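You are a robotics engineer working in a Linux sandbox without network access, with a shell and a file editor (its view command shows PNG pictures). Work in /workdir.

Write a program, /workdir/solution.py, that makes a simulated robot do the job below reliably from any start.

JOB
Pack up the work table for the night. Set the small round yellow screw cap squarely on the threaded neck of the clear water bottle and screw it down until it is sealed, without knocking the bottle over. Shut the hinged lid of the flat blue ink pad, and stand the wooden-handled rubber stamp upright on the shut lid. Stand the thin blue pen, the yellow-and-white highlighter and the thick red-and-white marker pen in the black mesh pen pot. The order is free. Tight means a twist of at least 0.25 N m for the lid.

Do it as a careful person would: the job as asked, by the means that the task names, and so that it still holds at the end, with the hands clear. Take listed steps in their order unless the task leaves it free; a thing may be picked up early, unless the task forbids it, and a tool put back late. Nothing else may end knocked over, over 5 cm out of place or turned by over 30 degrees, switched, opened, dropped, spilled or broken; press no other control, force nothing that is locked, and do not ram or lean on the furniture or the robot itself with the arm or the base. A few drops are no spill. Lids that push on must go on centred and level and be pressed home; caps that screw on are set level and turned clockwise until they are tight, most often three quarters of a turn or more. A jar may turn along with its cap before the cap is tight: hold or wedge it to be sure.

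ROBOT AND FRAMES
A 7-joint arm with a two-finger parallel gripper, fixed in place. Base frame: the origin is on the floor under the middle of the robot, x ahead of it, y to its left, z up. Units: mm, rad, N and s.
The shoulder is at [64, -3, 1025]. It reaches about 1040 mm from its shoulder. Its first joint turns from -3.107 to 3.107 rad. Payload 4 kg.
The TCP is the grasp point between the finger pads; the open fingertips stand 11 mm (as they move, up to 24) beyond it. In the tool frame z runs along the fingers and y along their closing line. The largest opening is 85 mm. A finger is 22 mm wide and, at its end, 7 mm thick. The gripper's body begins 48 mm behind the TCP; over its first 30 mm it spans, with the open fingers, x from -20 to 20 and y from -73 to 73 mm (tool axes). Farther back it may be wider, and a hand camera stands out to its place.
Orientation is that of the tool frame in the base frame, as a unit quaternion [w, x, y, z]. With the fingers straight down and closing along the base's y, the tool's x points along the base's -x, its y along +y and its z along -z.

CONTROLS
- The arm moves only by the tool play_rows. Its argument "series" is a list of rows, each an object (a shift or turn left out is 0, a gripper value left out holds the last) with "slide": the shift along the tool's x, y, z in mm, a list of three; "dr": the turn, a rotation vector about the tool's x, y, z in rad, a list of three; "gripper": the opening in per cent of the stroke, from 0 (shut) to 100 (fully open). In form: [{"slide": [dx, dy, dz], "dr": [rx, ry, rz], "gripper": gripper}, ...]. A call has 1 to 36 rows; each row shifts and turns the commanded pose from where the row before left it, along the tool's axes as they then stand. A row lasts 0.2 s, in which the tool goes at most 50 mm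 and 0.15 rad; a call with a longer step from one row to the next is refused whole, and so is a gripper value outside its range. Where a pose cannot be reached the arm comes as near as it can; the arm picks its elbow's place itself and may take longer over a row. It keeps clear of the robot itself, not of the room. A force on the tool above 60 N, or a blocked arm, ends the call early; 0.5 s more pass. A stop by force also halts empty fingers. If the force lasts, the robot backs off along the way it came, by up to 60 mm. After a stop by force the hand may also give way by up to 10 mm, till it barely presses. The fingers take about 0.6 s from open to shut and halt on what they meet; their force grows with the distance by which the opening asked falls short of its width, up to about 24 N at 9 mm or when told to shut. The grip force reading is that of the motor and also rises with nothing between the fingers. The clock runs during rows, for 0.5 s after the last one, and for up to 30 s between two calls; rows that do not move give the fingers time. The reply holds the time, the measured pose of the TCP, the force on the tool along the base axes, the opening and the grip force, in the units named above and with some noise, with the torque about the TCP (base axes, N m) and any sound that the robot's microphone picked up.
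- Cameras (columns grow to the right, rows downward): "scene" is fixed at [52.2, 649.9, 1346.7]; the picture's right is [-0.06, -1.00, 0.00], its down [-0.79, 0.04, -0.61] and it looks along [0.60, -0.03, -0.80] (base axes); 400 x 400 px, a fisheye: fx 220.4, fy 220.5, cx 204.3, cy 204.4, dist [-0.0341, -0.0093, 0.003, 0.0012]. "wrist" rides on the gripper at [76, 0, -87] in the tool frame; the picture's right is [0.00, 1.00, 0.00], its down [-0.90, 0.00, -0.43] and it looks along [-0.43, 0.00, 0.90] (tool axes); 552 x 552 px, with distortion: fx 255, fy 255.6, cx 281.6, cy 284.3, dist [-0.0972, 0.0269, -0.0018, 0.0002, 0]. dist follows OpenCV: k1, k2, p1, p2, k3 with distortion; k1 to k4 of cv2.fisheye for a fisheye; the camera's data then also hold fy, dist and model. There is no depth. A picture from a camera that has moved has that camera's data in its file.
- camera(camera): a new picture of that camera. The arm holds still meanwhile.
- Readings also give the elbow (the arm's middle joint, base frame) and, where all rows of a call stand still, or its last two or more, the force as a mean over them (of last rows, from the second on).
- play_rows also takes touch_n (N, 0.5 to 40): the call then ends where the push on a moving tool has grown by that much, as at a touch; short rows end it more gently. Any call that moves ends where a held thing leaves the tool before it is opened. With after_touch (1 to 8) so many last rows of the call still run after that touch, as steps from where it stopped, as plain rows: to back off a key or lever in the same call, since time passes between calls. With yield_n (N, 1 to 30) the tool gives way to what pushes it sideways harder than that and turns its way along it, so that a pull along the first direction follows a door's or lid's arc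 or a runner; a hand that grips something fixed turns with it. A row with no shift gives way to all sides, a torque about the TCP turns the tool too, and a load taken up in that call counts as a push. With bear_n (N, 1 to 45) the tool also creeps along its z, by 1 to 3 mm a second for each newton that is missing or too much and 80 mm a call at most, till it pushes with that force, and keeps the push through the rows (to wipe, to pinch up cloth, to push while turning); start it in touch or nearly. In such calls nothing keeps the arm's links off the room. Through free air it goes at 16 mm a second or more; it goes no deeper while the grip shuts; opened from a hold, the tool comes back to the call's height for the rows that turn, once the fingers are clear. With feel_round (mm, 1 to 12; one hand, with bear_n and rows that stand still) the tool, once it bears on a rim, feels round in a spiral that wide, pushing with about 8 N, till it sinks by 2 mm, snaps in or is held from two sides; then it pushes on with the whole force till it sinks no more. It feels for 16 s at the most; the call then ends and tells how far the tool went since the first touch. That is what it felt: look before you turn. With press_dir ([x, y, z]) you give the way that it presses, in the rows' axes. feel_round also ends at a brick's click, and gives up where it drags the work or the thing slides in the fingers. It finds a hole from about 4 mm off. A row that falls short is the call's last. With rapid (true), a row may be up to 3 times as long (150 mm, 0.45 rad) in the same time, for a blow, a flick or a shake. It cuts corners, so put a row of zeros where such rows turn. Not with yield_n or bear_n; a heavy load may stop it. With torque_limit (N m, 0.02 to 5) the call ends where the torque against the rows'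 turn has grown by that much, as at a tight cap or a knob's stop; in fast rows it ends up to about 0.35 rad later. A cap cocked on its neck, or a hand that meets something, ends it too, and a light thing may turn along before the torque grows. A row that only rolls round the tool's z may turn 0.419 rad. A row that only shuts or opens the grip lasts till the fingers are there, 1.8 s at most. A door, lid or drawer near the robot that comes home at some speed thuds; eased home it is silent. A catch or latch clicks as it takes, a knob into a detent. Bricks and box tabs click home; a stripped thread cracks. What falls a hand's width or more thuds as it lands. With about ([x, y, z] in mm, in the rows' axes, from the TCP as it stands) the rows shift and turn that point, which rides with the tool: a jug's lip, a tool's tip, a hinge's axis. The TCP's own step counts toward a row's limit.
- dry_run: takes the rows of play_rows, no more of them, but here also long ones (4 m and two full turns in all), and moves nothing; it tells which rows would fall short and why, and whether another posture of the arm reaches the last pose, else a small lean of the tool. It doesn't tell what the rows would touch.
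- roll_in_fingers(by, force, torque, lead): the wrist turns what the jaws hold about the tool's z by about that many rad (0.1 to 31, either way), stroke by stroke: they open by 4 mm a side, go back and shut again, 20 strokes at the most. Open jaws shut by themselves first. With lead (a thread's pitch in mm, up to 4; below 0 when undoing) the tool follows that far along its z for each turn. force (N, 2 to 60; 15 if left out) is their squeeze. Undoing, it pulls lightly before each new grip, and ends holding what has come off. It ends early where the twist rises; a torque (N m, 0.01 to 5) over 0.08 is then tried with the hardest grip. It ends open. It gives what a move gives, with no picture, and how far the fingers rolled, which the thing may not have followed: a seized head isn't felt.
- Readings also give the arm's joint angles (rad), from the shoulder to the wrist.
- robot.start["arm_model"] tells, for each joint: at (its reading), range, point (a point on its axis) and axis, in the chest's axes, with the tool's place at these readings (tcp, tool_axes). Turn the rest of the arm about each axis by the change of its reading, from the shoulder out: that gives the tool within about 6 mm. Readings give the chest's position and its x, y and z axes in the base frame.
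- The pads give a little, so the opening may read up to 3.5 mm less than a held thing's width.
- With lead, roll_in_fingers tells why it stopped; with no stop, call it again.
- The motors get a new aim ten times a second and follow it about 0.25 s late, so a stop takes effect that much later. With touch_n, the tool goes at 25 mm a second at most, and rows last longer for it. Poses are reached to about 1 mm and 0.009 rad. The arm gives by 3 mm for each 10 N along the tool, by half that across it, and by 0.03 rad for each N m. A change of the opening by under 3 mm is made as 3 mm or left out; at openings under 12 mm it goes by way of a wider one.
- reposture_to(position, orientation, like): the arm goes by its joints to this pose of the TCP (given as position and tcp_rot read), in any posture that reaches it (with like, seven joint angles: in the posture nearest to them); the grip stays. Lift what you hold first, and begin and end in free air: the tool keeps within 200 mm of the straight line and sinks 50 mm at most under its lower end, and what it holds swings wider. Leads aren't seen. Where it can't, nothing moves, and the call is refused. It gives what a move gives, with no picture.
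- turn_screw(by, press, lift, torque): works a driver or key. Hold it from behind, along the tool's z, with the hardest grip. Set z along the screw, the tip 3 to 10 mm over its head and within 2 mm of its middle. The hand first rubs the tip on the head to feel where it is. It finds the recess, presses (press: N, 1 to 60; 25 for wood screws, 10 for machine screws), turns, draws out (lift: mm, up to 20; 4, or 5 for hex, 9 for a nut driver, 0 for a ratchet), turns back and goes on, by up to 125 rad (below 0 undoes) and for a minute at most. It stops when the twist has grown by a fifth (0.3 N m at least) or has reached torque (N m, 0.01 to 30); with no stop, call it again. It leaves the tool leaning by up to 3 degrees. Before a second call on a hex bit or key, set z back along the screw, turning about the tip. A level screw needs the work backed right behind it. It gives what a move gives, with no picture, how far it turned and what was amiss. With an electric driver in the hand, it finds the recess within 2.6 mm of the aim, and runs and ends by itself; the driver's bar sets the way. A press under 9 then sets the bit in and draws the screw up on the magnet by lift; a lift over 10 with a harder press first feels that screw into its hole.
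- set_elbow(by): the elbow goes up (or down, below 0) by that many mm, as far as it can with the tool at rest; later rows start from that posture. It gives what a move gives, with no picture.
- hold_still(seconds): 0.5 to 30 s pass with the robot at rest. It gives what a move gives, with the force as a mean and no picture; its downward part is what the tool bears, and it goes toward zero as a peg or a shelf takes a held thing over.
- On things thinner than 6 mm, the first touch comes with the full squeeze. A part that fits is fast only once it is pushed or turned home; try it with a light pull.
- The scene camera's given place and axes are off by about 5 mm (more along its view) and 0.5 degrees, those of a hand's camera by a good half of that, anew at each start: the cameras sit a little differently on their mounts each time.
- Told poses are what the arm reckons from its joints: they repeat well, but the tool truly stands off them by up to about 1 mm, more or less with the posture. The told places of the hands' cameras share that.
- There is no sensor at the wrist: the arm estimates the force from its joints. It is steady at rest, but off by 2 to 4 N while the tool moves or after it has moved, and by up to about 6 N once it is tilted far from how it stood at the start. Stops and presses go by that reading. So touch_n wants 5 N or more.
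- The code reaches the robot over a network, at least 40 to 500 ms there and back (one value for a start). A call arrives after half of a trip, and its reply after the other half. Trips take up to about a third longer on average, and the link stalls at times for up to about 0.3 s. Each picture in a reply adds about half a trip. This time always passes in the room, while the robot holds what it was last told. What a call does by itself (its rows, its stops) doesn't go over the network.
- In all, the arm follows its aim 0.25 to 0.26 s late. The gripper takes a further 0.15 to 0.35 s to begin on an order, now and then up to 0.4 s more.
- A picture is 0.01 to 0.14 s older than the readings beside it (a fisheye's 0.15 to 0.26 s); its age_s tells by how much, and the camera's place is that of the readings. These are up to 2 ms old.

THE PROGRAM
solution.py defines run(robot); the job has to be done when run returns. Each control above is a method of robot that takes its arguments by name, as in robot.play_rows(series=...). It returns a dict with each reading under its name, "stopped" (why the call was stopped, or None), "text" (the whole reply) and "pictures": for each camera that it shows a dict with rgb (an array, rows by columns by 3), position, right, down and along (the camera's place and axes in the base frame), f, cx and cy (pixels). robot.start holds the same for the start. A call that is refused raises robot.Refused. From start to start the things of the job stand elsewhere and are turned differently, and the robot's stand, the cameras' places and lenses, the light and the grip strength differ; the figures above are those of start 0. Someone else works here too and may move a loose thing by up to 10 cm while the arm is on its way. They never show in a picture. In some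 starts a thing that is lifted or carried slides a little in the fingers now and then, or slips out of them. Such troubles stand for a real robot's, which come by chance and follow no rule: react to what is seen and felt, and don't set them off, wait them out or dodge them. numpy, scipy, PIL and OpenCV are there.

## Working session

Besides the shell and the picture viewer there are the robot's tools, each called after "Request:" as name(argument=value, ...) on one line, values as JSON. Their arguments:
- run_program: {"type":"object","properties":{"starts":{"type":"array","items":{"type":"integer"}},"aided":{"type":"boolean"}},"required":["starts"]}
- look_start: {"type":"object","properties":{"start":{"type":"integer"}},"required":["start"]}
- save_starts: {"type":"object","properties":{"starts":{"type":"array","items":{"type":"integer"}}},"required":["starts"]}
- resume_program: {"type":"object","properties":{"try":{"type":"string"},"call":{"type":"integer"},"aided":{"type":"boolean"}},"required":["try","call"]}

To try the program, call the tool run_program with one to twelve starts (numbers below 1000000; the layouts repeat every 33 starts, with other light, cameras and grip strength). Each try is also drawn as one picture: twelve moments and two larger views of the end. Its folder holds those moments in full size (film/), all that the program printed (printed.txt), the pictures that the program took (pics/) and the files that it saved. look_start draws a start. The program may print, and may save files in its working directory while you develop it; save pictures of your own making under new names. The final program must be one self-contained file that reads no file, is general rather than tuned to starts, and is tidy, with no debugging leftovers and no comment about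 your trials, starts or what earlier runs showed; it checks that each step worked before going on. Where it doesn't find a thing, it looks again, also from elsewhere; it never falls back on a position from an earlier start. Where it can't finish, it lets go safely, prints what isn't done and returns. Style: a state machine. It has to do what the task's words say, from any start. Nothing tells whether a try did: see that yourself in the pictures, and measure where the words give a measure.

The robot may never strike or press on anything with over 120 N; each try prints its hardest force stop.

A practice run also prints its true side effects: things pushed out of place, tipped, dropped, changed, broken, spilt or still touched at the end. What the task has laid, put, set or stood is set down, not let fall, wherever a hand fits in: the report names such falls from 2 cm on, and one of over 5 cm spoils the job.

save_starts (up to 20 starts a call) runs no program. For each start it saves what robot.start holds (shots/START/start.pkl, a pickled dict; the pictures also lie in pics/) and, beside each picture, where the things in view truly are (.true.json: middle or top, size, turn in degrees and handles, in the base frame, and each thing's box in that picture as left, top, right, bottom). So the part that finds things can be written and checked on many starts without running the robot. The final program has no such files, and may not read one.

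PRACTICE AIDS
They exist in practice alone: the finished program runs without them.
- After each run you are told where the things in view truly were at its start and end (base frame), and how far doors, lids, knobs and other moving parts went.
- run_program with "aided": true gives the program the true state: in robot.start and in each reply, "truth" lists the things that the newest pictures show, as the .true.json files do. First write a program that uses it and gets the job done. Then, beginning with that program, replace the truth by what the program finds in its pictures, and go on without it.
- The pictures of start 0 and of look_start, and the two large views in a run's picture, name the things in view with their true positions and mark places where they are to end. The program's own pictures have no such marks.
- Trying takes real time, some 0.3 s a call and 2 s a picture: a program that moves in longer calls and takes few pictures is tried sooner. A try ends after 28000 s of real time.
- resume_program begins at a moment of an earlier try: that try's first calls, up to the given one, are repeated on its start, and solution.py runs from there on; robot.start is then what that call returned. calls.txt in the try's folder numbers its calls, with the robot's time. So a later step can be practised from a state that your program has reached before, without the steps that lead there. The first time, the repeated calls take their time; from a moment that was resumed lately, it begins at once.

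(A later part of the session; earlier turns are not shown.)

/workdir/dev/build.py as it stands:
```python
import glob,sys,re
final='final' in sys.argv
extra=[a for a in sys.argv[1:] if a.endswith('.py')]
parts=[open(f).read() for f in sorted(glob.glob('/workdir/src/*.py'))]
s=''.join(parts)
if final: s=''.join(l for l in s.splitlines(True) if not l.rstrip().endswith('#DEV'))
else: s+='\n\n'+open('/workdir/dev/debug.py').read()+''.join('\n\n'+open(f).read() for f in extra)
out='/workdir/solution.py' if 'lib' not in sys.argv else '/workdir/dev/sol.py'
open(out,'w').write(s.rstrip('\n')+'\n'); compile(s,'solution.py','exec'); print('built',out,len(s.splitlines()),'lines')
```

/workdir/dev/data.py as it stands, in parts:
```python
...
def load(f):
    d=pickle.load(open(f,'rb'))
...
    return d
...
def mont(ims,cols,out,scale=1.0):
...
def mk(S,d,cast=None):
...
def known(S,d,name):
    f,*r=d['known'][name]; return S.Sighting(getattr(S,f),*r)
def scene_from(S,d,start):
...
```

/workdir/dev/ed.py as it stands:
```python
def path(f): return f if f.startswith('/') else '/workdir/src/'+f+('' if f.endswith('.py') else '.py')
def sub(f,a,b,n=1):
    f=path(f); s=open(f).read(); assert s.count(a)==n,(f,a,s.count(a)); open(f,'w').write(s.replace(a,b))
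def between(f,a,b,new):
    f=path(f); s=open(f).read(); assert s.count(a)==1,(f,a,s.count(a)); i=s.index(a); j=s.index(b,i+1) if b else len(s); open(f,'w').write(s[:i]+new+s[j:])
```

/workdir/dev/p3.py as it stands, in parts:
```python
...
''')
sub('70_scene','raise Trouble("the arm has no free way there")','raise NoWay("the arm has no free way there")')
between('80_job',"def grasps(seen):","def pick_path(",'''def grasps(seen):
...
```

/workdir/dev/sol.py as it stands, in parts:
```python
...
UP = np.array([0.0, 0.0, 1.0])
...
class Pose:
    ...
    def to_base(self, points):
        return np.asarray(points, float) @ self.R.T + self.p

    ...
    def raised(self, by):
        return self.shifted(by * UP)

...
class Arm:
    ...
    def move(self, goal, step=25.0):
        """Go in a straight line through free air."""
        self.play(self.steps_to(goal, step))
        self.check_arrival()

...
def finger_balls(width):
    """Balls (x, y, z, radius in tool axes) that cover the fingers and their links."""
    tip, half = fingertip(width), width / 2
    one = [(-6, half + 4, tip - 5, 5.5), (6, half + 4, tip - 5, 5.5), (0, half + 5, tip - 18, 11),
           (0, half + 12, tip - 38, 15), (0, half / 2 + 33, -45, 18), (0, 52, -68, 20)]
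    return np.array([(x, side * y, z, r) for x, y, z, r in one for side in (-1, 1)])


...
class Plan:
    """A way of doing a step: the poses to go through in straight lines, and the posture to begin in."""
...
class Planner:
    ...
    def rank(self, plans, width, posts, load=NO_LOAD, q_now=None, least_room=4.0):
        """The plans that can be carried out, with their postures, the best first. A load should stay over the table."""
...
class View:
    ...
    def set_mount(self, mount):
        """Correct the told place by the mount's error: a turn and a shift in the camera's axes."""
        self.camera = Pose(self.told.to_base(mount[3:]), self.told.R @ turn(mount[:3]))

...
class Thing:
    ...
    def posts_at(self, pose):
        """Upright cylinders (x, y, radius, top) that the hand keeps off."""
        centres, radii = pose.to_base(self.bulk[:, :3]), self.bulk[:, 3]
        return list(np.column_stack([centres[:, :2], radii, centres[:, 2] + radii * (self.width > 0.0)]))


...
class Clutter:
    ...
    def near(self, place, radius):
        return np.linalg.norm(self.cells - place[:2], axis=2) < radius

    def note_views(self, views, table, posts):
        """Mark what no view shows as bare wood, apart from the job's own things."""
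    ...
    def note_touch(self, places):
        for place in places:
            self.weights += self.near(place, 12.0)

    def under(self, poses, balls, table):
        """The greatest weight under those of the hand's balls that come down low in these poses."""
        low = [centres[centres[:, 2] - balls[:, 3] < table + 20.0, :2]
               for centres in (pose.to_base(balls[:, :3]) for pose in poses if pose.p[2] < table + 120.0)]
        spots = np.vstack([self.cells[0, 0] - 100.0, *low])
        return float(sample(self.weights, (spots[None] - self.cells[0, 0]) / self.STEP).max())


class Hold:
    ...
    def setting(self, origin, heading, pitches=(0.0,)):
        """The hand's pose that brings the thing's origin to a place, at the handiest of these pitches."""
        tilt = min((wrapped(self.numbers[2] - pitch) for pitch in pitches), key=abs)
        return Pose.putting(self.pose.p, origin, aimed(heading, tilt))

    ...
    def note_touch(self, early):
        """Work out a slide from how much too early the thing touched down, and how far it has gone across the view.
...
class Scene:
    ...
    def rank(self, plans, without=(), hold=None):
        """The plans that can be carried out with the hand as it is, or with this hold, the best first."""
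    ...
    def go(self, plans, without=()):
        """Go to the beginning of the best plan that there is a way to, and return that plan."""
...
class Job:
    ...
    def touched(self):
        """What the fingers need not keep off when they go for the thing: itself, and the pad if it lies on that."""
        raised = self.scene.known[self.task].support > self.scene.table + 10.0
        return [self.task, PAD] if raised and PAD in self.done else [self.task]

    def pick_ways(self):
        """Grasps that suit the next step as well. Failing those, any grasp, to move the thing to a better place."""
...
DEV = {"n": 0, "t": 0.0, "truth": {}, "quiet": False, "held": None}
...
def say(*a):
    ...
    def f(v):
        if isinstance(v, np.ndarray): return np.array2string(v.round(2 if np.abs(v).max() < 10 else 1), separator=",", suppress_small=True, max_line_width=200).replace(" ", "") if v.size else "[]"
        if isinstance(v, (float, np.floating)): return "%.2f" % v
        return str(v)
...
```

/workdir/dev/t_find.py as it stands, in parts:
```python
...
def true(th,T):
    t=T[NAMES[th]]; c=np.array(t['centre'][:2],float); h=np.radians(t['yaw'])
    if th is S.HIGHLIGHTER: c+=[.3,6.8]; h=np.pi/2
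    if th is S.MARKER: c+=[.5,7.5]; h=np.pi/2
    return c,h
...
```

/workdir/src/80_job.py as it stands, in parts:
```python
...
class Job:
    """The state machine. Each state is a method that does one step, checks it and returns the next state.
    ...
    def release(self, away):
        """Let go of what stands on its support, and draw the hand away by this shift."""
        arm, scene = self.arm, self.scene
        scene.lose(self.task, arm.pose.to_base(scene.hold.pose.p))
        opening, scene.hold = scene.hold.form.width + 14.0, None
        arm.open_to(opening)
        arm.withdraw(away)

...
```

```bash
cd /workdir && grep -v "\] go\|refused" runs/073_start325/log.txt | cut -c1-190 | head -170
```

```text
[397] == survey 
[399] MOVED pen [495.0, 291.0, 1020.0] -> [495.0, 291.0, 1111.0] -40.00 -40.00 36
[406] MOVED pen [495.0, 291.0, 1111.0] -> [335.0, -81.0, 1158.0] -40.00 0.00 18
[411] MOVED pen [335.0, -81.0, 1157.0] -> [336.0, 186.0, 1157.0] 0.00 11.00 18
[414] MOVED pen [336.0, 186.0, 1157.0] -> [283.0, 438.0, 1157.0] 11.00 29.00 18
[422] MOVED pen [283.0, 438.0, 1158.0] -> [554.0, 234.0, 1123.0] 29.00 109.00 1
[428] MOVED pen [554.0, 234.0, 1123.0] -> [584.0, 208.0, 1127.0] 109.00 17.00 30
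[434] MOVED pen [584.0, 208.0, 1127.0] -> [552.0, 158.0, 1123.0] 17.00 -74.00 1
[434] calib 1701 [0.38,-0.13,-0.21] [-1.85,-2.53,-1.96] 781.60
[434] find BOTTLE 0.69/0.18 [419.4,140.4]    err -0.6,0.4 v6 
[434] find POT 0.58/0.43 [701.3,118.4]    err -0.7,0.4 v6 
[434] find PAD 0.17/0.00 [86.3,-99.1] 42   err -251.7,-594.1 v6 LOW
[434] find STAMP 0.77/0.15 [336.1,501.6]    err -1.9,4.6,-14.4 tilt 0 v6 
[434] find MARKER 0.21/0.00 [995.6,369.7] 276   err 279.3,256.2,-68.4 tilt 180 v6 LOW
[434] find HIGHLIGHTER 0.21/0.09 [638.3,-342.4] 189   err -51.4,-463.4,-60.9 tilt 180 v6 LOW
[434] find THIN_PEN -0.11/0.00 [652.2,137.6] 123   err 100.2,-20.4,-336.4 tilt 1 v6 LOW
[434] find CAP 0.98/0.49 [459.6,251.2]    err -0.4,1.2,2.1 tilt 0 v6 
[434] == choose 
[434] == search thin pen
[453] MOVED pen [552.0, 158.0, 1123.0] -> [350.0, -109.0, 1157.0] -74.00 0.00 20
[459] MOVED pen [350.0, -109.0, 1157.0] -> [277.0, 224.0, 1157.0] 0.00 11.00 20
[462] MOVED pen [277.0, 223.0, 1157.0] -> [295.0, 465.0, 1157.0] 11.00 28.00 20
[470] MOVED pen [295.0, 465.0, 1157.0] -> [557.0, 238.0, 1122.0] 28.00 109.00 5
[476] MOVED pen [557.0, 238.0, 1122.0] -> [626.0, 151.0, 1126.0] 109.00 17.00 34
[483] MOVED pen [626.0, 151.0, 1126.0] -> [512.0, 203.0, 1121.0] 17.00 -74.00 5
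[483] find THIN_PEN 0.26/0.00 [128.2,-94.5] 226   err -383.8,-297.5,-335.4 tilt 5 v12 LOW
[490] MOVED pen [512.0, 203.0, 1122.0] -> [215.0, -62.0, 910.0] -74.00 -160.00 17
[494] MOVED pen [215.0, -62.0, 910.0] -> [241.0, -188.0, 836.0] -160.00 140.00 51
[494] inspect ('THIN_PEN', 0.21, 284, 0.0, 0.0) ('THIN_PEN', 0.22, 229, -2.1, -0.07) ('THIN_PEN', 0.21, 140, 0.0, 0.0) ('THIN_PEN', 0.22, 0, 0.0, 0.0)
[494] find THIN_PEN 0.21/0.22 [181.3,-84.8] 16   err -59.7,103.2,-49.4 tilt 51 v14 LOW
[494] TROUBLE the thin pen is not to be seen
[494] == recover thin pen
[497] MOVED pen [241.0, -188.0, 836.0] -> [241.0, -188.0, 858.0] 140.00 140.00 51
[497] == choose thin pen
[497] == search thin pen
[505] MOVED pen [241.0, -188.0, 858.0] -> [429.0, -205.0, 1091.0] 140.00 -92.00 12
[510] MOVED pen [429.0, -205.0, 1091.0] -> [308.0, -91.0, 1156.0] -92.00 0.00 23
[514] MOVED pen [309.0, -91.0, 1156.0] -> [350.0, 220.0, 1156.0] 0.00 12.00 22
[518] MOVED pen [350.0, 220.0, 1156.0] -> [244.0, 391.0, 1156.0] 12.00 29.00 23
[526] MOVED pen [244.0, 391.0, 1156.0] -> [593.0, 198.0, 1122.0] 29.00 109.00 5
[532] MOVED pen [593.0, 198.0, 1122.0] -> [589.0, 170.0, 1125.0] 109.00 18.00 34
[539] MOVED pen [589.0, 170.0, 1125.0] -> [584.0, 198.0, 1122.0] 18.00 -74.00 5
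[539] find THIN_PEN 0.21/0.00 [152.2,-104.5] 236   err -431.8,-302.5,-335.4 tilt 5 v20 LOW
[539] TROUBLE the thin pen is not to be seen
[539] == recover thin pen
[539] == choose thin pen
[539] == search thin pen
[547] MOVED pen [584.0, 198.0, 1122.0] -> [374.0, 146.0, 1143.0] -74.00 -10.00 19
[551] MOVED pen [374.0, 146.0, 1143.0] -> [308.0, -108.0, 1156.0] -10.00 0.00 23
[555] MOVED pen [308.0, -108.0, 1156.0] -> [359.0, 191.0, 1156.0] 0.00 12.00 22
[558] MOVED pen [359.0, 191.0, 1156.0] -> [300.0, 379.0, 1156.0] 11.00 29.00 23
[566] MOVED pen [301.0, 379.0, 1156.0] -> [530.0, 253.0, 1122.0] 29.00 109.00 6
[572] MOVED pen [530.0, 254.0, 1122.0] -> [604.0, 240.0, 1126.0] 109.00 17.00 34
[578] MOVED pen [604.0, 240.0, 1126.0] -> [504.0, 202.0, 1122.0] 17.00 -74.00 5
[578] find THIN_PEN -0.10/0.00 [661.6,150.3] 103   err 157.6,-52.7,-335.4 tilt 6 v26 LOW
[578] TROUBLE the thin pen is not to be seen
[578] == recover thin pen
[578] == choose thin pen
[578] == recheck thin pen
[583] MOVED pen [504.0, 203.0, 1122.0] -> [654.0, 198.0, 909.0] -74.00 -60.00 17
[587] MOVED pen [654.0, 198.0, 910.0] -> [598.0, 203.0, 954.0] -60.00 -40.00 40
[588] MOVED pen [598.0, 203.0, 954.0] -> [598.0, 204.0, 864.0] -40.00 -40.00 40
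[588] inspect ('POT', 0.64, 5589, 0.0, 0.0) ('POT', 0.65, 5589, 0.0, 0.0) ('POT', 0.63, 5585, 0.0, 0.0) ('POT', 0.64, 5567, 0.0, 0.0)
[588] find POT 0.64/0.00 [701.1,118.9]    err -0.9,0.9 v28 
[592] MOVED pen [598.0, 203.0, 864.0] -> [598.0, 204.0, 1043.0] -40.00 -40.00 41
[598] MOVED pen [598.0, 204.0, 1043.0] -> [340.0, -81.0, 1155.0] -40.00 0.00 24
[604] MOVED pen [340.0, -81.0, 1155.0] -> [282.0, 218.0, 1155.0] 0.00 11.00 24
[607] MOVED pen [282.0, 217.0, 1155.0] -> [303.0, 425.0, 1155.0] 11.00 29.00 24
[615] MOVED pen [303.0, 425.0, 1155.0] -> [576.0, 216.0, 1121.0] 29.00 109.00 7
[621] MOVED pen [576.0, 216.0, 1121.0] -> [638.0, 210.0, 1125.0] 109.00 17.00 35
[628] MOVED pen [638.0, 210.0, 1125.0] -> [555.0, 199.0, 1122.0] 17.00 -75.00 7
[628] find THIN_PEN 0.24/0.00 [141.7,-101.] 230   err -413.3,-300.0,-335.4 tilt 7 v34 LOW
[635] MOVED pen [555.0, 199.0, 1122.0] -> [230.0, -68.0, 909.0] -75.00 -160.00 18
[640] MOVED pen [230.0, -68.0, 909.0] -> [254.0, -194.0, 834.0] -160.00 140.00 53
[640] inspect ('THIN_PEN', 0.18, 272, 2.6, 0.49) ('THIN_PEN', 0.2, 172, 0.0, 0.0) ('THIN_PEN', 0.22, 105, 0.0, 0.0) ('THIN_PEN', 0.2, 0, 0.0, 0.0)
[640] find THIN_PEN 0.18/0.20 [115.9,-146.3] 240 z2.6 p0.49  err -138.1,47.7,-45.8 tilt 53 v36 LOW
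[640] == choose thin pen
[640] == search thin pen
[652] MOVED pen [254.0, -194.0, 835.0] -> [283.0, -64.0, 1154.0] 140.00 0.00 25
[657] MOVED pen [283.0, -64.0, 1154.0] -> [368.0, 206.0, 1153.0] 0.00 11.00 26
[660] MOVED pen [368.0, 206.0, 1153.0] -> [292.0, 402.0, 1153.0] 11.00 29.00 26
[668] MOVED pen [292.0, 401.0, 1153.0] -> [565.0, 234.0, 1120.0] 29.00 109.00 9
[674] MOVED pen [565.0, 234.0, 1120.0] -> [596.0, 257.0, 1120.0] 109.00 17.00 38
[681] MOVED pen [596.0, 257.0, 1120.0] -> [533.0, 215.0, 1121.0] 17.00 -74.00 9
[681] find THIN_PEN 0.15/0.00 [173.4,-102.7] 250   err -359.6,-318.7,-334.4 tilt 9 v42 LOW
[681] TROUBLE the thin pen is not to be seen
[681] == recover thin pen
[681] == choose thin pen
[681] == search thin pen
[690] MOVED pen [533.0, 216.0, 1121.0] -> [368.0, -129.0, 1153.0] -74.00 0.00 26
[695] MOVED pen [368.0, -129.0, 1153.0] -> [363.0, 157.0, 1152.0] 0.00 12.00 27
[698] MOVED pen [363.0, 157.0, 1152.0] -> [298.0, 470.0, 1152.0] 12.00 28.00 27
[706] MOVED pen [298.0, 469.0, 1152.0] -> [539.0, 232.0, 1120.0] 28.00 109.00 10
[713] MOVED pen [538.0, 232.0, 1120.0] -> [584.0, 248.0, 1120.0] 109.00 17.00 38
[718] MOVED pen [584.0, 248.0, 1120.0] -> [535.0, 127.0, 1120.0] 17.00 -75.00 10
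[718] find THIN_PEN -0.11/0.00 [658.3,145.7] 109   err 123.3,18.7,-333.4 tilt 10 v48 LOW
[718] TROUBLE the thin pen is not to be seen
[718] == recover thin pen
[718] == choose thin pen
[718] == search thin pen
[727] MOVED pen [535.0, 127.0, 1120.0] -> [267.0, -41.0, 1152.0] -75.00 0.00 27
[732] MOVED pen [267.0, -41.0, 1152.0] -> [320.0, 196.0, 1152.0] 0.00 11.00 27
[735] MOVED pen [320.0, 196.0, 1152.0] -> [250.0, 406.0, 1152.0] 11.00 29.00 27
[743] MOVED pen [250.0, 406.0, 1152.0] -> [530.0, 173.0, 1120.0] 29.00 109.00 10
[750] MOVED pen [530.0, 173.0, 1120.0] -> [583.0, 168.0, 1120.0] 109.00 17.00 38
[756] MOVED pen [583.0, 168.0, 1120.0] -> [491.0, 433.0, 793.0] 17.00 -68.00 57
[756] STOPPED the held thing left the tool; the commanded pose is now the measured one
[756] SOUND heard: thud ['heard']
[756] off 0.00 0.00 [0.,0.,0.] [0.,0.,0.] [0.17,0.66,0.01,0.61,-0.01,1.87,-1.46] [1.4,0.6,0.4]
[756] TROUBLE the hand did not get where it was sent
[756] == recover thin pen
[756] == choose thin pen
[756] == recheck thin pen
[759] MOVED pen [491.0, 433.0, 793.0] -> [491.0, 433.0, 784.0] -68.00 -68.00 54
[764] inspect ('POT', 0.63, 5635, 0.0, 0.0) ('POT', 0.63, 5635, 0.0, 0.0) ('POT', 0.63, 5628, 0.0, 0.0) ('POT', 0.63, 5621, 0.0, 0.0)
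[764] find POT 0.63/0.00 [701.4,118.9]    err -0.6,0.9 v55 
[802] find THIN_PEN 0.75/0.00 [490.6,435.] 112   err -0.4,2.0,2.6 tilt 54 v61 
[812] inspect ('THIN_PEN', 0.84, 1930, 0.0, 0.0) ('THIN_PEN', 0.85, 1908, 0.0, 0.0) ('THIN_PEN', 0.85, 1907, 0.0, 0.0) ('THIN_PEN', 0.85, 1906, 0.0, 0.0)
[812] find THIN_PEN 0.84/0.00 [490.4,434.9] 112   err -0.6,1.9,2.6 tilt 54 v63 
[812] == choose thin pen
[812] == pick thin pen
[828] find THIN_PEN 0.85/0.00 [491.5,434.9] 112   err 0.5,1.9,2.6 tilt 54 v64 
[831] confirm thin pen 0.99 0.85 0.70 0.00 v65
[837] came down True -1.33 [0.7,1.,2.4] support 0.00 tips 1.00
[844] grip 9.10 [0.15,0.62,-0.33]
[844] held THIN_PEN 0.89 bias [-1.13,-0.74,0.05] change [0.,0.,0.] px 3.7 true [-1.93,-1.11,0.47] v66
[848] == stand_pen thin pen
[854] held THIN_PEN 0.88 bias [-1.13,-0.74,0.05] change [-1.26,0.92,0.02] px 1.7 true [-1.91,-1.16,0.98] v67
[854] find POT 0.61/0.19 [703.3,118.2]    err 1.3,0.2 v67 
[857] held THIN_PEN 0.77 bias [-1.13,-0.74,0.05] change [-2.2,4.08,-0.03] px 2.2 true [-0.85,-0.87,0.16] v68
[857] spot [16.9,-14.1,0.] [0.69,-0.58,-0.44] 0
[861] lowered True [-0.2,0.2,128.1] [-0.5,1.6,4.3]
[861] TROUBLE it did not touch down where it should
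[861] == recover thin pen
[865] == stand_pen thin pen
[870] held THIN_PEN 0.89 bias [-1.13,-0.74,0.05] change [-2.85,4.44,-0.05] px 0.4 true [-2.1,-0.66,1.1] v69
[870] find POT 0.65/0.00 [703.1,117.8]    err 1.1,-0.2 v69 
[872] held THIN_PEN 0.68 bias [-1.13,-0.74,0.05] change [-2.87,4.71,-0.04] px 0.2 true [-0.61,-0.19,0.42] v70
[872] spot [-16.9,-14.1,0.] [0.45,-0.78,-0.44] 1
[882] MOVED highlighter [683.0, 120.0, 851.0] -> [679.0, 127.0, 852.0] -37.00 -38.00 173
[882] lowered True [-0.3,0.2,15.8] [0.5,1.1,3.6]
[882] TROUBLE it did not touch down where it should
[882] == recover thin pen
[887] == put_down thin pen
[904] lowered True [0.12,0.1,-0.6] [0.7,1.8,3.2]
[907] == choose thin pen
[907] == recheck thin pen
[928] inspect ('POT', 0.63, 4534, 0.0, 0.0) ('POT', 0.64, 4532, 0.0, 0.0) ('POT', 0.63, 4522, 0.0, 0.0) ('POT', 0.0, 0, 0.0, 0.0)
[928] find POT 0.63/0.00 [701.6,118.3]    err -0.4,0.3 v72 
[938] inspect ('THIN_PEN', 0.84, 1949, 0.0, 0.0) ('THIN_PEN', 0.84, 1948, 0.0, 0.0) ('THIN_PEN', 0.84, 1946, 0.0, 0.0) ('THIN_PEN', 0.84, 1626, -0.3, -0.0)
[938] find THIN_PEN 0.84/0.00 [489.,436.8] 140   err -1.0,1.8,1.3 tilt 54 v74 
[938] == choose thin pen
[938] == pick thin pen
[948] find THIN_PEN 0.84/0.00 [488.3,437.3] 140   err -1.7,2.3,1.3 tilt 54 v75 
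[950] confirm thin pen 1.00 0.89 0.39 0.00 v76
[956] came down True 0.00 [0.3,0.4,3.8] support 0.00 tips 1.00
[959] grip 10.10 [0.46,1.3,3.64]
[959] held THIN_PEN 0.77 bias [-2.11,0.43,-0.12] change [0.,0.,0.] px 2.4 true [2.4,1.85,1.46] v77
[963] STOPPED stopped in row 3: the held thing left the tool; the commanded pose is now the measured one
[963] TROUBLE it slipped out of the fingers
[963] == recover thin pen
[965] == choose thin pen
[965] == search thin pen
[973] find THIN_PEN 0.79/0.00 [538.2,500.8] 106   err -1.8,0.8,0.3 tilt 179 v79 
[984] inspect ('THIN_PEN', 0.83, 1844, 0.0, 0.0) ('THIN_PEN', 0.84, 1843, 0.0, 0.0) ('THIN_PEN', 0.84, 1836, 0.0, 0.0) ('THIN_PEN', 0.84, 1538, 0.3, 0.01)
[984] find THIN_PEN 0.83/0.00 [537.9,501.4] 106   err -2.1,1.4,0.3 tilt 179 v81 
[984] == choose thin pen
[984] == pick thin pen
[1001] find THIN_PEN 0.85/0.00 [539.,500.8] 106   err -1.0,0.8,0.3 tilt 179 v82 
[1007] confirm thin pen 0.99 0.88 0.65 0.01 v83
```

View /workdir/runs/073_start325/film.png

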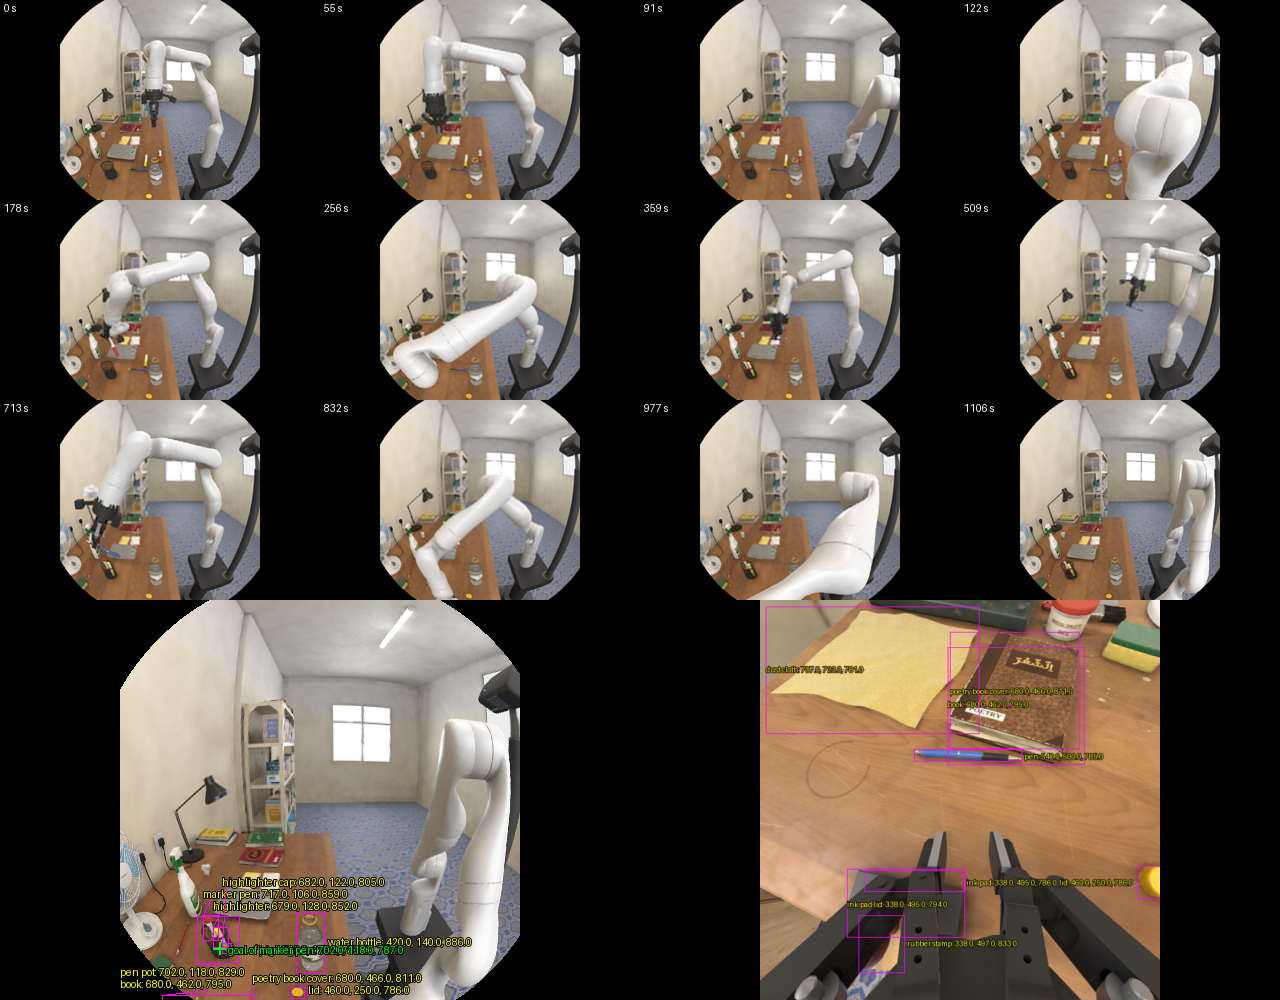

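```bash
cd /workdir && grep -v "\] go\|refused" runs/073_start325/log.txt | cut -c1-190 | sed -n '170,230p'; ls runs/073_start325/*.pkl | tail -12; cat dev/t_clut.py | head -40
```

```text
[1007] confirm thin pen 0.99 0.88 0.65 0.01 v83
[1010] came down True 31.10 [-0.5,0.,3.3] support 0.00 tips 1.00
[1010] TROUBLE a finger came down on something
[1010] == recover thin pen
[1012] == choose thin pen
[1012] == search thin pen
[1020] find THIN_PEN 0.78/0.14 [538.8,500.5] 106   err -1.2,0.5,0.3 tilt 179 v85 
[1037] inspect ('THIN_PEN', 0.83, 1842, 0.0, 0.0) ('THIN_PEN', 0.83, 1840, 0.0, 0.0) ('THIN_PEN', 0.83, 1835, 0.0, 0.0) ('THIN_PEN', 0.83, 1832, 0.0, 0.0)
[1037] find THIN_PEN 0.83/0.00 [538.5,500.9] 106   err -1.5,0.9,0.3 tilt 179 v87 
[1037] == choose thin pen
[1037] == pick thin pen
[1052] find THIN_PEN 0.84/0.00 [539.2,500.5] 106   err -0.8,0.5,0.3 tilt 179 v88 
[1059] confirm thin pen 1.00 0.87 0.42 0.00 v89
[1061] came down True 30.50 [-0.8,1.3,2.9] support 0.00 tips 1.00
[1061] TROUBLE a finger came down on something
[1061] == recover thin pen
[1064] == choose thin pen
[1064] == recheck thin pen
[1084] inspect ('POT', 0.63, 4668, 0.0, 0.0) ('POT', 0.63, 4658, 0.0, 0.0) ('POT', 0.63, 4657, 0.0, 0.0) ('POT', 0.0, 0, 0.0, 0.0)
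[1084] find POT 0.63/0.00 [701.4,118.]    err -0.6,0.0 v91 
[1094] find THIN_PEN 0.78/0.20 [538.3,500.9] 106   err -1.7,0.9,0.3 tilt 179 v93 
[1105] inspect ('THIN_PEN', 0.84, 1839, 0.0, 0.0) ('THIN_PEN', 0.84, 1839, 0.0, 0.0) ('THIN_PEN', 0.84, 1833, 0.0, 0.0) ('THIN_PEN', 0.84, 1543, 0.1, 0.02)
[1105] find THIN_PEN 0.84/0.00 [538.,501.5] 106   err -2.0,1.5,0.3 tilt 179 v95 
[1105] == choose thin pen
[1105] == review 
runs/073_start325/v084_overlook.pkl
runs/073_start325/v085_overlook.pkl
runs/073_start325/v086_overlook.pkl
runs/073_start325/v087_overlook.pkl
runs/073_start325/v088_approach.pkl
runs/073_start325/v089_confirm.pkl
runs/073_start325/v090_overlook.pkl
runs/073_start325/v091_overlook.pkl
runs/073_start325/v092_overlook.pkl
runs/073_start325/v093_overlook.pkl
runs/073_start325/v094_overlook.pkl
runs/073_start325/v095_overlook.pkl
import sys; sys.path.insert(0,'dev')
from data import *
import sol as S
S.DEV['quiet']=True
ims=[]
for run in sys.argv[1:]:
    st=int(run.split('start')[1]); f=lambda n: load(glob.glob('runs/%s/v%03d*'%(run,n))[0])
    d=f(7); j=scene_from(S,d,st); sc=j.scene; vs=[mk(S,f(n)) for n in range(1,7)]
    for v in vs: v.set_mount(d['mount'])
    sc.clutter.note_views(vs,sc.table,sc.posts())
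    im=np.dstack([(sc.clutter.weights*255).clip(0,255).astype(np.uint8)]*3)
    for p in sc.posts(): cv2.circle(im,tuple(int(v) for v in (p[:2]-sc.clutter.cells[0,0])/4),int(p[2]/4),(255,0,0),1)
    ims.append(im[::-1,50:270].copy())
mont(ims,4,'pics/m.png',2)
```

```bash
cd /workdir && cat dev/data.py && python3 - <<'EOF'
import sys; sys.path.insert(0,'dev')
from data import *
ims=[]
for n in (83,89,87):
    d=load(glob.glob('runs/073_start325/v%03d*'%n)[0]); print(n,d['p'].round(1),d['R'][:,2].round(2),d['R'][:,0].round(2))
    ims.append(d['pic']['rgb'])
mont(ims,3,'pics/m.png',0.8)
EOF
```

```text
import pickle,glob,cv2,numpy as np,os,json
def load(f):
    d=pickle.load(open(f,'rb'))
    d['run']=os.path.dirname(f); pic=d['pic']; pic['rgb']=cv2.imdecode(pic['png'],cv2.IMREAD_COLOR)
    return d
def views(run):
    return [load(f) for f in sorted(glob.glob(run+'/v*.pkl'))]
def mont(ims,cols,out,scale=1.0):
    ims=[cv2.resize(i,None,fx=scale,fy=scale,interpolation=cv2.INTER_AREA if scale<1 else cv2.INTER_CUBIC) if scale!=1 else i for i in ims]
    h=max(i.shape[0] for i in ims); w=max(i.shape[1] for i in ims)
    rows=(len(ims)+cols-1)//cols
    M=np.zeros((rows*h,cols*w,3),np.uint8)
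    for k,i in enumerate(ims):
        if i.ndim==2: i=np.dstack([i]*3)
        M[k//cols*h:k//cols*h+i.shape[0],k%cols*w:k%cols*w+i.shape[1]]=i
    cv2.imwrite(out,M[...,::-1])
CAST={}
def cast_of(S,run):
    if run not in CAST: CAST[run]=S.colour_cast(load(sorted(glob.glob(run+'/v*.pkl'))[0])['pic']['rgb'])
    return CAST[run]
def mk(S,d,cast=None):
    v=S.View(d['pic'],S.Pose(d['p'],d['R']),d['width'],cast or cast_of(S,d['run'])); v.d=d; return v
def mkv(S,d,cast=None):
    v=mk(S,d,cast)
    if d.get('mount') is not None: v.set_mount(d['mount'])
    return v
def known(S,d,name):
    f,*r=d['known'][name]; return S.Sighting(getattr(S,f),*r)
def scene_from(S,d,start):
    class R: pass
    r=R(); r.start=pickle.load(open('shots/%d/start.pkl'%(start%33),'rb')); r.Refused=Exception
    j=S.Job(r); sc=j.scene
    sc.mount=d['mount']; sc.planner.table=d['table']; sc.arm.q=d['q']; sc.arm.pose=sc.arm.aim=S.Pose(d['p'],d['R']); sc.arm.width=d['width']
    names={t.name:t for t in (S.BOTTLE,S.POT,*S.TASKS)}
    sc.known={names[n]:known(S,d,n) for n in d['known']}
    sc.planner.fence=max([820.]+[k.x+145 for k in sc.known.values()])
    return j
83 [551.3 459.  837. ] [-0.11  0.42 -0.9 ] [-0.25  0.86  0.44]
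89 [551.5 458.9 836.8] [-0.12  0.42 -0.9 ] [-0.24  0.87  0.43]
87 [405.4 452.1 869.3] [ 0.67  0.24 -0.7 ] [0.65 0.24 0.72]
```

View /workdir/pics/m.png

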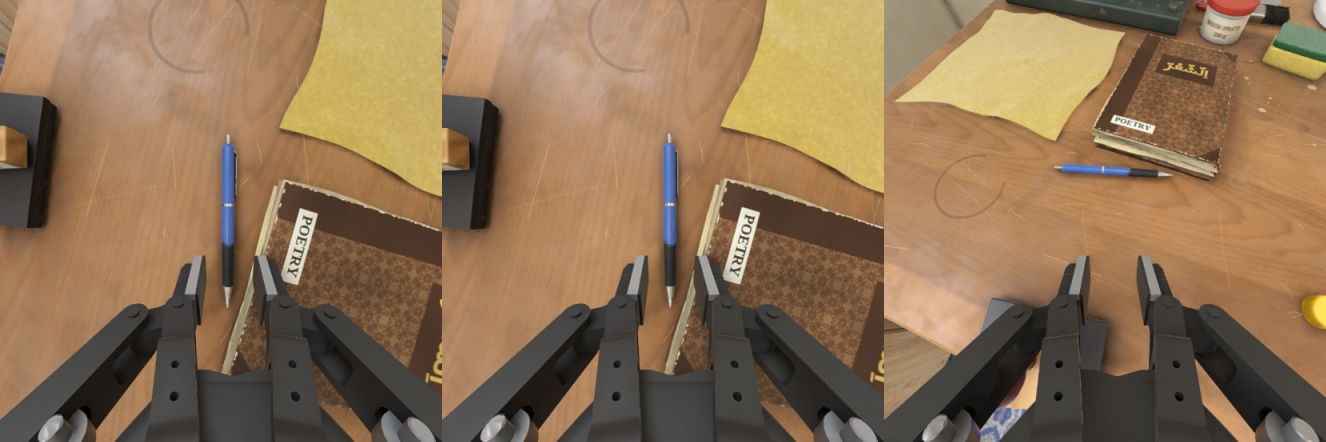

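```bash
cd /workdir && python3 dev/build.py lib && cat > dev/t_book.py <<'EOF'
import sys; sys.path.insert(0,'dev')
from data import *
import sol as S
S.DEV['quiet']=True
run='073_start325'; f=lambda n: load(glob.glob('runs/%s/v%03d*'%(run,n))[0])
d=f(88); j=scene_from(S,d,325); sc=j.scene; vs=[mk(S,f(n)) for n in range(1,7)]
for v in vs: v.set_mount(f(7)['mount'])
sc.clutter.note_views(vs,sc.table,[p for t,s in sc.known.items() if t is not S.THIN_PEN for p in s.form.posts_at(s.pose)])
sc.free_places=[np.array([460,250,786.])]; sc.in_pot=np.array([[15.,-12],[-20,10]])
j.task=S.THIN_PEN; sc.arm.opening=sc.arm.width=31.
for k in range(6):
    r=sc.rank(j.pick_ways(),j.touched())
    print(k,[(round(p.cost,1),p.poses[2].p.round(0).tolist(),round(sc.clutter.under(p.poses,S.finger_balls(31.),sc.table),1),p.detail.__name__) for p in r[:3]])
    g=r[0].poses[2]; sc.clutter.note_touch(g.to_base(S.finger_balls(31.)[:4,:3]))
EOF
python3 dev/t_book.py
```

```text
built /workdir/dev/sol.py 2224 lines
0 [(np.float64(2.0), [550.0, 459.0, 808.0], 0.0, 'stand_pen'), (np.float64(2.5), [550.0, 459.0, 808.0], 0.0, 'stand_pen'), (np.float64(2.5), [550.0, 459.0, 808.0], 0.0, 'stand_pen')]
1 [(np.float64(18.0), [550.0, 459.0, 808.0], 2.0, 'stand_pen'), (np.float64(18.5), [550.0, 459.0, 808.0], 2.0, 'stand_pen'), (np.float64(18.5), [550.0, 459.0, 808.0], 2.0, 'stand_pen')]
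2 [(np.float64(33.6), [527.0, 543.0, 808.0], 0.0, 'put_down'), (np.float64(33.9), [527.0, 543.0, 808.0], 0.0, 'put_down'), (np.float64(34.0), [550.0, 459.0, 808.0], 4.0, 'stand_pen')]
3 [(np.float64(34.0), [550.0, 459.0, 808.0], 4.0, 'stand_pen'), (np.float64(34.5), [550.0, 459.0, 808.0], 4.0, 'stand_pen'), (np.float64(34.5), [550.0, 459.0, 808.0], 4.0, 'stand_pen')]
4 [(np.float64(35.6), [542.0, 487.0, 808.0], 0.0, 'put_down'), (np.float64(36.0), [541.0, 491.0, 808.0], 0.0, 'put_down'), (np.float64(36.1), [542.0, 487.0, 808.0], 0.0, 'put_down')]
5 [(np.float64(38.5), [535.0, 515.0, 808.0], 0.0, 'put_down'), (np.float64(38.7), [535.0, 515.0, 808.0], 0.0, 'put_down'), (np.float64(38.9), [535.0, 515.0, 808.0], 0.0, 'put_down')]
```

```bash
cd /workdir && python3 - <<'EOF'
import sys; sys.path.insert(0,'dev')
from data import *
d=load(glob.glob('runs/073_start325/v088*')[0])
for k in ('book','poetry book cover','pen'): print(d['truth'][k])
import json
for s in (0,5,9,28,1,17):
    for f in glob.glob('shots/%d/pics/*.true.json'%s):
        t=json.load(open(f)); t=t if isinstance(t,list) else t.get('things',t)
        for o in t:
            if o['name']=='book': print(s,o['centre'],o.get('yaw'),o.get('size'))
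EOF
```

```text
{'name': 'book', 'centre': [680.0, 462.0, 795.0], 'size': [146.0, 220.0, 30.0], 'yaw': -90.0, 'tilt': 0, 'foot_top_z': [780.0, 810.0]}
{'name': 'poetry book cover', 'centre': [680.0, 466.0, 811.0], 'handles': [[680.0, 533.0, 811.0]], 'moves': 'turns', 'axis': [1.0, 0.0, 0.0], 'pivot': [680.0, 398.0, 812.0], 'now': -0.0, 'shut_open': [0.0, 180.0]}
{'name': 'pen', 'centre': [540.0, 500.0, 785.0], 'size': [142.0, 12.0, 10.0], 'yaw': -74.0, 'tilt': 179, 'foot_top_z': [780.0, 790.0]}
```

```bash
cd /workdir && python3 - <<'EOF'
import sys; sys.path.insert(0,'dev')
from ed import *
sub('70_scene','''        for place in places:
            self.weights += self.near(place, 12.0)
''','''        self.weights += 4.0 * np.any([self.near(place, 12.0) for place in places], axis=0)
''')
EOF
python3 dev/build.py lib && python3 dev/t_book.py
cat > dev/x.py <<'EOF'
DEV["tasks"] = ["thin pen", "highlighter"]
_stand = Job.stand_pen
def stand_pen(self):
    planted = DEV.setdefault("planted", set())
    book = DEV["truth"].get("book")
    if self.task in planted or not book: return _stand(self)
    planted.add(self.task)
    arm, scene, hold = self.arm, self.scene, self.scene.hold
    say("PLANT", book)
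    x, y, _ = book["centre"]; plans = []
    for heading in (0.0, 0.3, -0.3):
        place = np.array([x - 110 - 24, y - 10, scene.table + 34 + hold.form.rest])
        stand = hold.setting(place, heading, (hold.form.pitch, -hold.form.pitch))
        plans.append(Plan([stand.raised(60.0), stand], abs(heading)))
    plan = scene.go(plans)
    arm.move(plan.poses[1], 8.0)
    self.release(60.0 * UP)
    return self.choose
Job.stand_pen = stand_pen
EOF
python3 dev/build.py dev/x.py
```

```text
built /workdir/dev/sol.py 2223 lines
0 [(np.float64(2.0), [550.0, 459.0, 808.0], 0.0, 'stand_pen'), (np.float64(2.5), [550.0, 459.0, 808.0], 0.0, 'stand_pen'), (np.float64(2.5), [550.0, 459.0, 808.0], 0.0, 'stand_pen')]
1 [(np.float64(33.6), [527.0, 543.0, 808.0], 0.0, 'put_down'), (np.float64(33.9), [527.0, 543.0, 808.0], 0.0, 'put_down'), (np.float64(34.0), [550.0, 459.0, 808.0], 4.0, 'stand_pen')]
2 [(np.float64(34.0), [550.0, 459.0, 808.0], 4.0, 'stand_pen'), (np.float64(34.5), [550.0, 459.0, 808.0], 4.0, 'stand_pen'), (np.float64(34.5), [550.0, 459.0, 808.0], 4.0, 'stand_pen')]
3 [(np.float64(35.6), [542.0, 487.0, 808.0], 0.0, 'put_down'), (np.float64(36.0), [541.0, 491.0, 808.0], 0.0, 'put_down'), (np.float64(36.1), [542.0, 487.0, 808.0], 0.0, 'put_down')]
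4 [(np.float64(38.5), [535.0, 515.0, 808.0], 0.0, 'put_down'), (np.float64(38.7), [535.0, 515.0, 808.0], 0.0, 'put_down'), (np.float64(38.9), [535.0, 515.0, 808.0], 0.0, 'put_down')]
5 [(np.float64(65.6), [527.0, 543.0, 808.0], 4.0, 'put_down'), (np.float64(65.9), [527.0, 543.0, 808.0], 4.0, 'put_down'), (np.float64(66.0), [550.0, 459.0, 808.0], 8.0, 'stand_pen')]
built /workdir/solution.py 2244 lines
```

Request:
run_program(starts=[325,331,306], aided=true)

```text
start 325: the program ran to its end; ended at 251 s after 103 calls; force stops 0; side effects: none; picture: runs/074_start325/film.png
truly, at the start (base frame, mm): water bottle middle [420.0, 140.0, 886.0], turned 111.0 degrees; ink pad lid middle [391.0, 505.0, 822.0], turned to 110.1 degrees (shut 0.0, open 180.0); rubber stamp middle [500.0, 441.0, 817.0], turned -142.0 degrees; ink pad middle [338.0, 495.0, 786.0], turned -80.0 degrees; pen middle [532.0, 46.0, 785.0], turned 1.0 degrees; pen pot middle [702.0, 118.0, 829.0], turned 171.0 degrees; highlighter middle [490.0, -47.0, 788.0], turned 0.0 degrees; marker pen middle [391.0, -101.0, 789.0], turned 0.0 degrees; highlighter cap middle [491.0, 0.0, 788.0], turned 0.0 degrees; marker pen cap middle [392.0, -49.0, 789.0], turned 0.0 degrees; lid middle [460.0, 250.0, 786.0], turned -90.0 degrees; kitchen scale tare button middle [594.0, -175.0, 799.0], slid to -0.0 (shut 0.0, open 2.0)
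truly, at the end (base frame, mm): water bottle middle [420.0, 140.0, 886.0], turned 111.0 degrees; pen middle [707.0, 126.0, 844.0], turned 2.0 degrees; pen pot middle [702.0, 118.0, 829.0], turned 171.0 degrees; highlighter middle [707.0, 139.0, 838.0], turned 57.0 degrees; marker pen middle [391.0, -101.0, 789.0], turned 0.0 degrees; highlighter cap middle [707.0, 139.0, 885.0], turned 57.0 degrees; lid middle [460.0, 250.0, 786.0], turned -90.0 degrees; spray bottle trigger middle [867.0, -16.0, 1005.0], turned to -0.0 degrees (shut 0.0, open 20.0); pencil middle [865.0, 110.0, 784.0], turned -81.0 degrees; marker pen cap middle [392.0, -49.0, 789.0], turned 0.0 degrees; kitchen scale middle [680.0, -120.0, 789.0], turned -90.0 degrees; sponge middle [875.0, 285.0, 796.0]; poetry book cover middle [680.0, 466.0, 811.0], turned to -0.0 degrees (shut 0.0, open 180.0); book middle [680.0, 462.0, 795.0], turned -90.0 degrees; spray bottle middle [880.0, -50.0, 915.0], turned -70.0 degrees; kitchen scale tare button middle [594.0, -175.0, 799.0], slid to -0.0 (shut 0.0, open 2.0)
truly, parts that move: ink pad lid turns from 0 (shut) to 180 (open) degrees: 110.1 at the start, 110.1 to 110.1 on the way, 110.1 at the end; kitchen scale tare button slides from 0 (shut) to 2 (open) mm: -0 at the start, -0 to -0 on the way, -0 at the end; poetry book cover turns from 0 (shut) to 180 (open) degrees: -0 at the start, -0 to -0 on the way, -0 at the end; spray bottle trigger turns from 0 (shut) to 20 (open) degrees: -0 at the start, -0 to -0 on the way, -0 at the end; desk fan vanes turns from 0 (shut) to 180 (open) degrees: -0 at the start, -0 to -0 on the way, -0 at the end; desk fan speed dial turns from 0 (shut) to 120 (open) degrees: 0 at the start, 0 to 0 on the way, 0 at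 the end
Trouble with standing the highlighter in the pot: the arm has no free way there.

start 331: the program ran to its end; ended at 428 s after 171 calls; force stops 0; side effects: none; picture: runs/074_start331/film.png
truly, at the start (base frame, mm): water bottle middle [455.0, 8.0, 886.0], turned 70.0 degrees; ink pad lid middle [545.0, 455.0, 822.0], turned to 110.0 degrees (shut 0.0, open 180.0); rubber stamp middle [691.0, 267.0, 817.0], turned -96.0 degrees; ink pad middle [496.0, 477.0, 786.0], turned -114.0 degrees; pen middle [582.0, 78.0, 785.0], turned 177.0 degrees; pen pot middle [757.0, 2.0, 829.0], turned 97.0 degrees; highlighter middle [590.0, -97.0, 788.0], turned 0.0 degrees; marker pen middle [491.0, -151.0, 789.0], turned 0.0 degrees
truly, at the end (base frame, mm): water bottle middle [455.0, 8.0, 886.0], turned 70.0 degrees; ink pad lid middle [545.0, 455.0, 822.0], turned to 110.0 degrees (shut 0.0, open 180.0); rubber stamp middle [691.0, 267.0, 817.0], turned -96.0 degrees; ink pad middle [496.0, 477.0, 786.0], turned -114.0 degrees; pen middle [754.0, -9.0, 843.0], turned -41.0 degrees; pen pot middle [755.0, 3.0, 829.0], turned 96.0 degrees; highlighter middle [754.0, 16.0, 848.0], turned -40.0 degrees; marker pen middle [491.0, -151.0, 789.0], turned 0.0 degrees; lid middle [560.0, 200.0, 786.0], turned -90.0 degrees; pencil middle [965.0, 60.0, 784.0], turned -81.0 degrees; kitchen scale middle [780.0, -170.0, 789.0], turned -90.0 degrees; marker pen cap middle [492.0, -99.0, 789.0], turned 0.0 degrees; middle table drawer middle [598.0, -25.0, 657.0], slid to 0.0 (shut 0.0, open 330.0); sponge middle [975.0, 235.0, 796.0]; spray bottle middle [980.0, -100.0, 915.0], turned -70.0 degrees; poetry book cover middle [780.0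, 416.0, 811.0], turned to -0.0 degrees (shut 0.0, open 180.0)
truly, parts that move: ink pad lid turns from 0 (shut) to 180 (open) degrees: 110 at the start, 110 to 110 on the way, 110 at the end; poetry book cover turns from 0 (shut) to 180 (open) degrees: -0 at the start, -0 to -0 on the way, -0 at the end; middle table drawer slides from 0 (shut) to 330 (open) mm: 0 at the start, 0 to 0 on the way, 0 at the end; spray bottle trigger turns from 0 (shut) to 20 (open) degrees: -0 at the start, -0 to -0 on the way, -0 at the end; kitchen scale tare button slides from 0 (shut) to 2 (open) mm: -0 at the start, -0 to -0 on the way, -0 at the end; left table drawer slides from 0 (shut) to 330 (open) mm: 0 at the start, 0 to 0 on the way, 0 at the end; desk fan vanes turns from 0 (shut) to 180 (open) degrees: -0 at the start, -0 to -0 on the way, -0 at the end
Trouble with standing the highlighter in the pot: the pen pot is not seen in one place for long.
Trouble with standing the thin pen in the pot: the arm has no free way there.
Trouble with standing the thin pen in the pot: the pen pot is not seen in one place for long.

start 306: the program ran to its end; ended at 489 s after 215 calls; force stops 0; side effects: none; picture: runs/074_start306/film.png
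truly, at the start (base frame, mm): water bottle middle [400.0, 33.0, 886.0], turned -43.0 degrees; ink pad lid middle [492.0, 519.0, 822.0], turned to 110.0 degrees (shut 0.0, open 180.0); rubber stamp middle [842.0, 92.0, 817.0], turned 125.0 degrees; ink pad middle [466.0, 566.0, 786.0], turned -151.0 degrees; pen middle [455.0, 221.0, 785.0], turned 97.0 degrees; pen pot middle [611.0, 142.0, 829.0], turned -23.0 degrees; highlighter middle [540.0, -47.0, 788.0], turned 0.0 degrees; marker pen middle [441.0, -101.0, 789.0], turned 0.0 degrees
truly, at the end (base frame, mm): water bottle middle [400.0, 33.0, 886.0], turned -43.0 degrees; ink pad lid middle [474.0, 526.0, 822.0], turned to 106.9 degrees (shut 0.0, open 180.0); rubber stamp middle [842.0, 92.0, 817.0], turned 125.0 degrees; ink pad middle [455.0, 574.0, 786.0], turned -159.0 degrees; pen middle [613.0, 138.0, 843.0], turned 17.0 degrees; pen pot middle [607.0, 139.0, 829.0], turned -22.0 degrees; highlighter middle [610.0, 159.0, 851.0], turned 97.0 degrees; marker pen middle [441.0, -101.0, 789.0], turned 0.0 degrees; lid middle [510.0, 250.0, 786.0], turned -90.0 degrees; highlighter cap middle [610.0, 159.0, 804.0], turned 97.0 degrees; marker pen cap middle [442.0, -49.0, 789.0], turned 0.0 degrees; middle table drawer middle [548.0, 25.0, 657.0], slid to 0.0 (shut 0.0, open 330.0); poetry book cover middle [730.0, 466.0, 811.0], turned to -0.0 degrees (shut 0.0, open 180.0); book middle [730.0, 461.0, 795.0], turned -90.0 degrees; kitchen scale middle [730.0, -120.0, 789.0], turned -90.0 degrees; kitchen scale tare button middle [644.0, -175.0, 799.0], slid to -0.0 (shut 0.0, open 2.0)
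truly, parts that move: ink pad lid turns from 0 (shut) to 180 (open) degrees: 110 at the start, 106.9 to 110.2 on the way, 106.9 at the end; poetry book cover turns from 0 (shut) to 180 (open) degrees: -0 at the start, -0 to -0 on the way, -0 at the end; spray bottle trigger turns from 0 (shut) to 20 (open) degrees: -0 at the start, -0 to -0 on the way, -0 at the end; middle table drawer slides from 0 (shut) to 330 (open) mm: 0 at the start, 0 to 0 on the way, 0 at the end; kitchen scale tare button slides from 0 (shut) to 2 (open) mm: -0 at the start, -0 to -0 on the way, -0 at the end; desk fan vanes turns from 0 (shut) to 180 (open) degrees: -0 at the start, -0 to -0 on the way, -0 at the end
```

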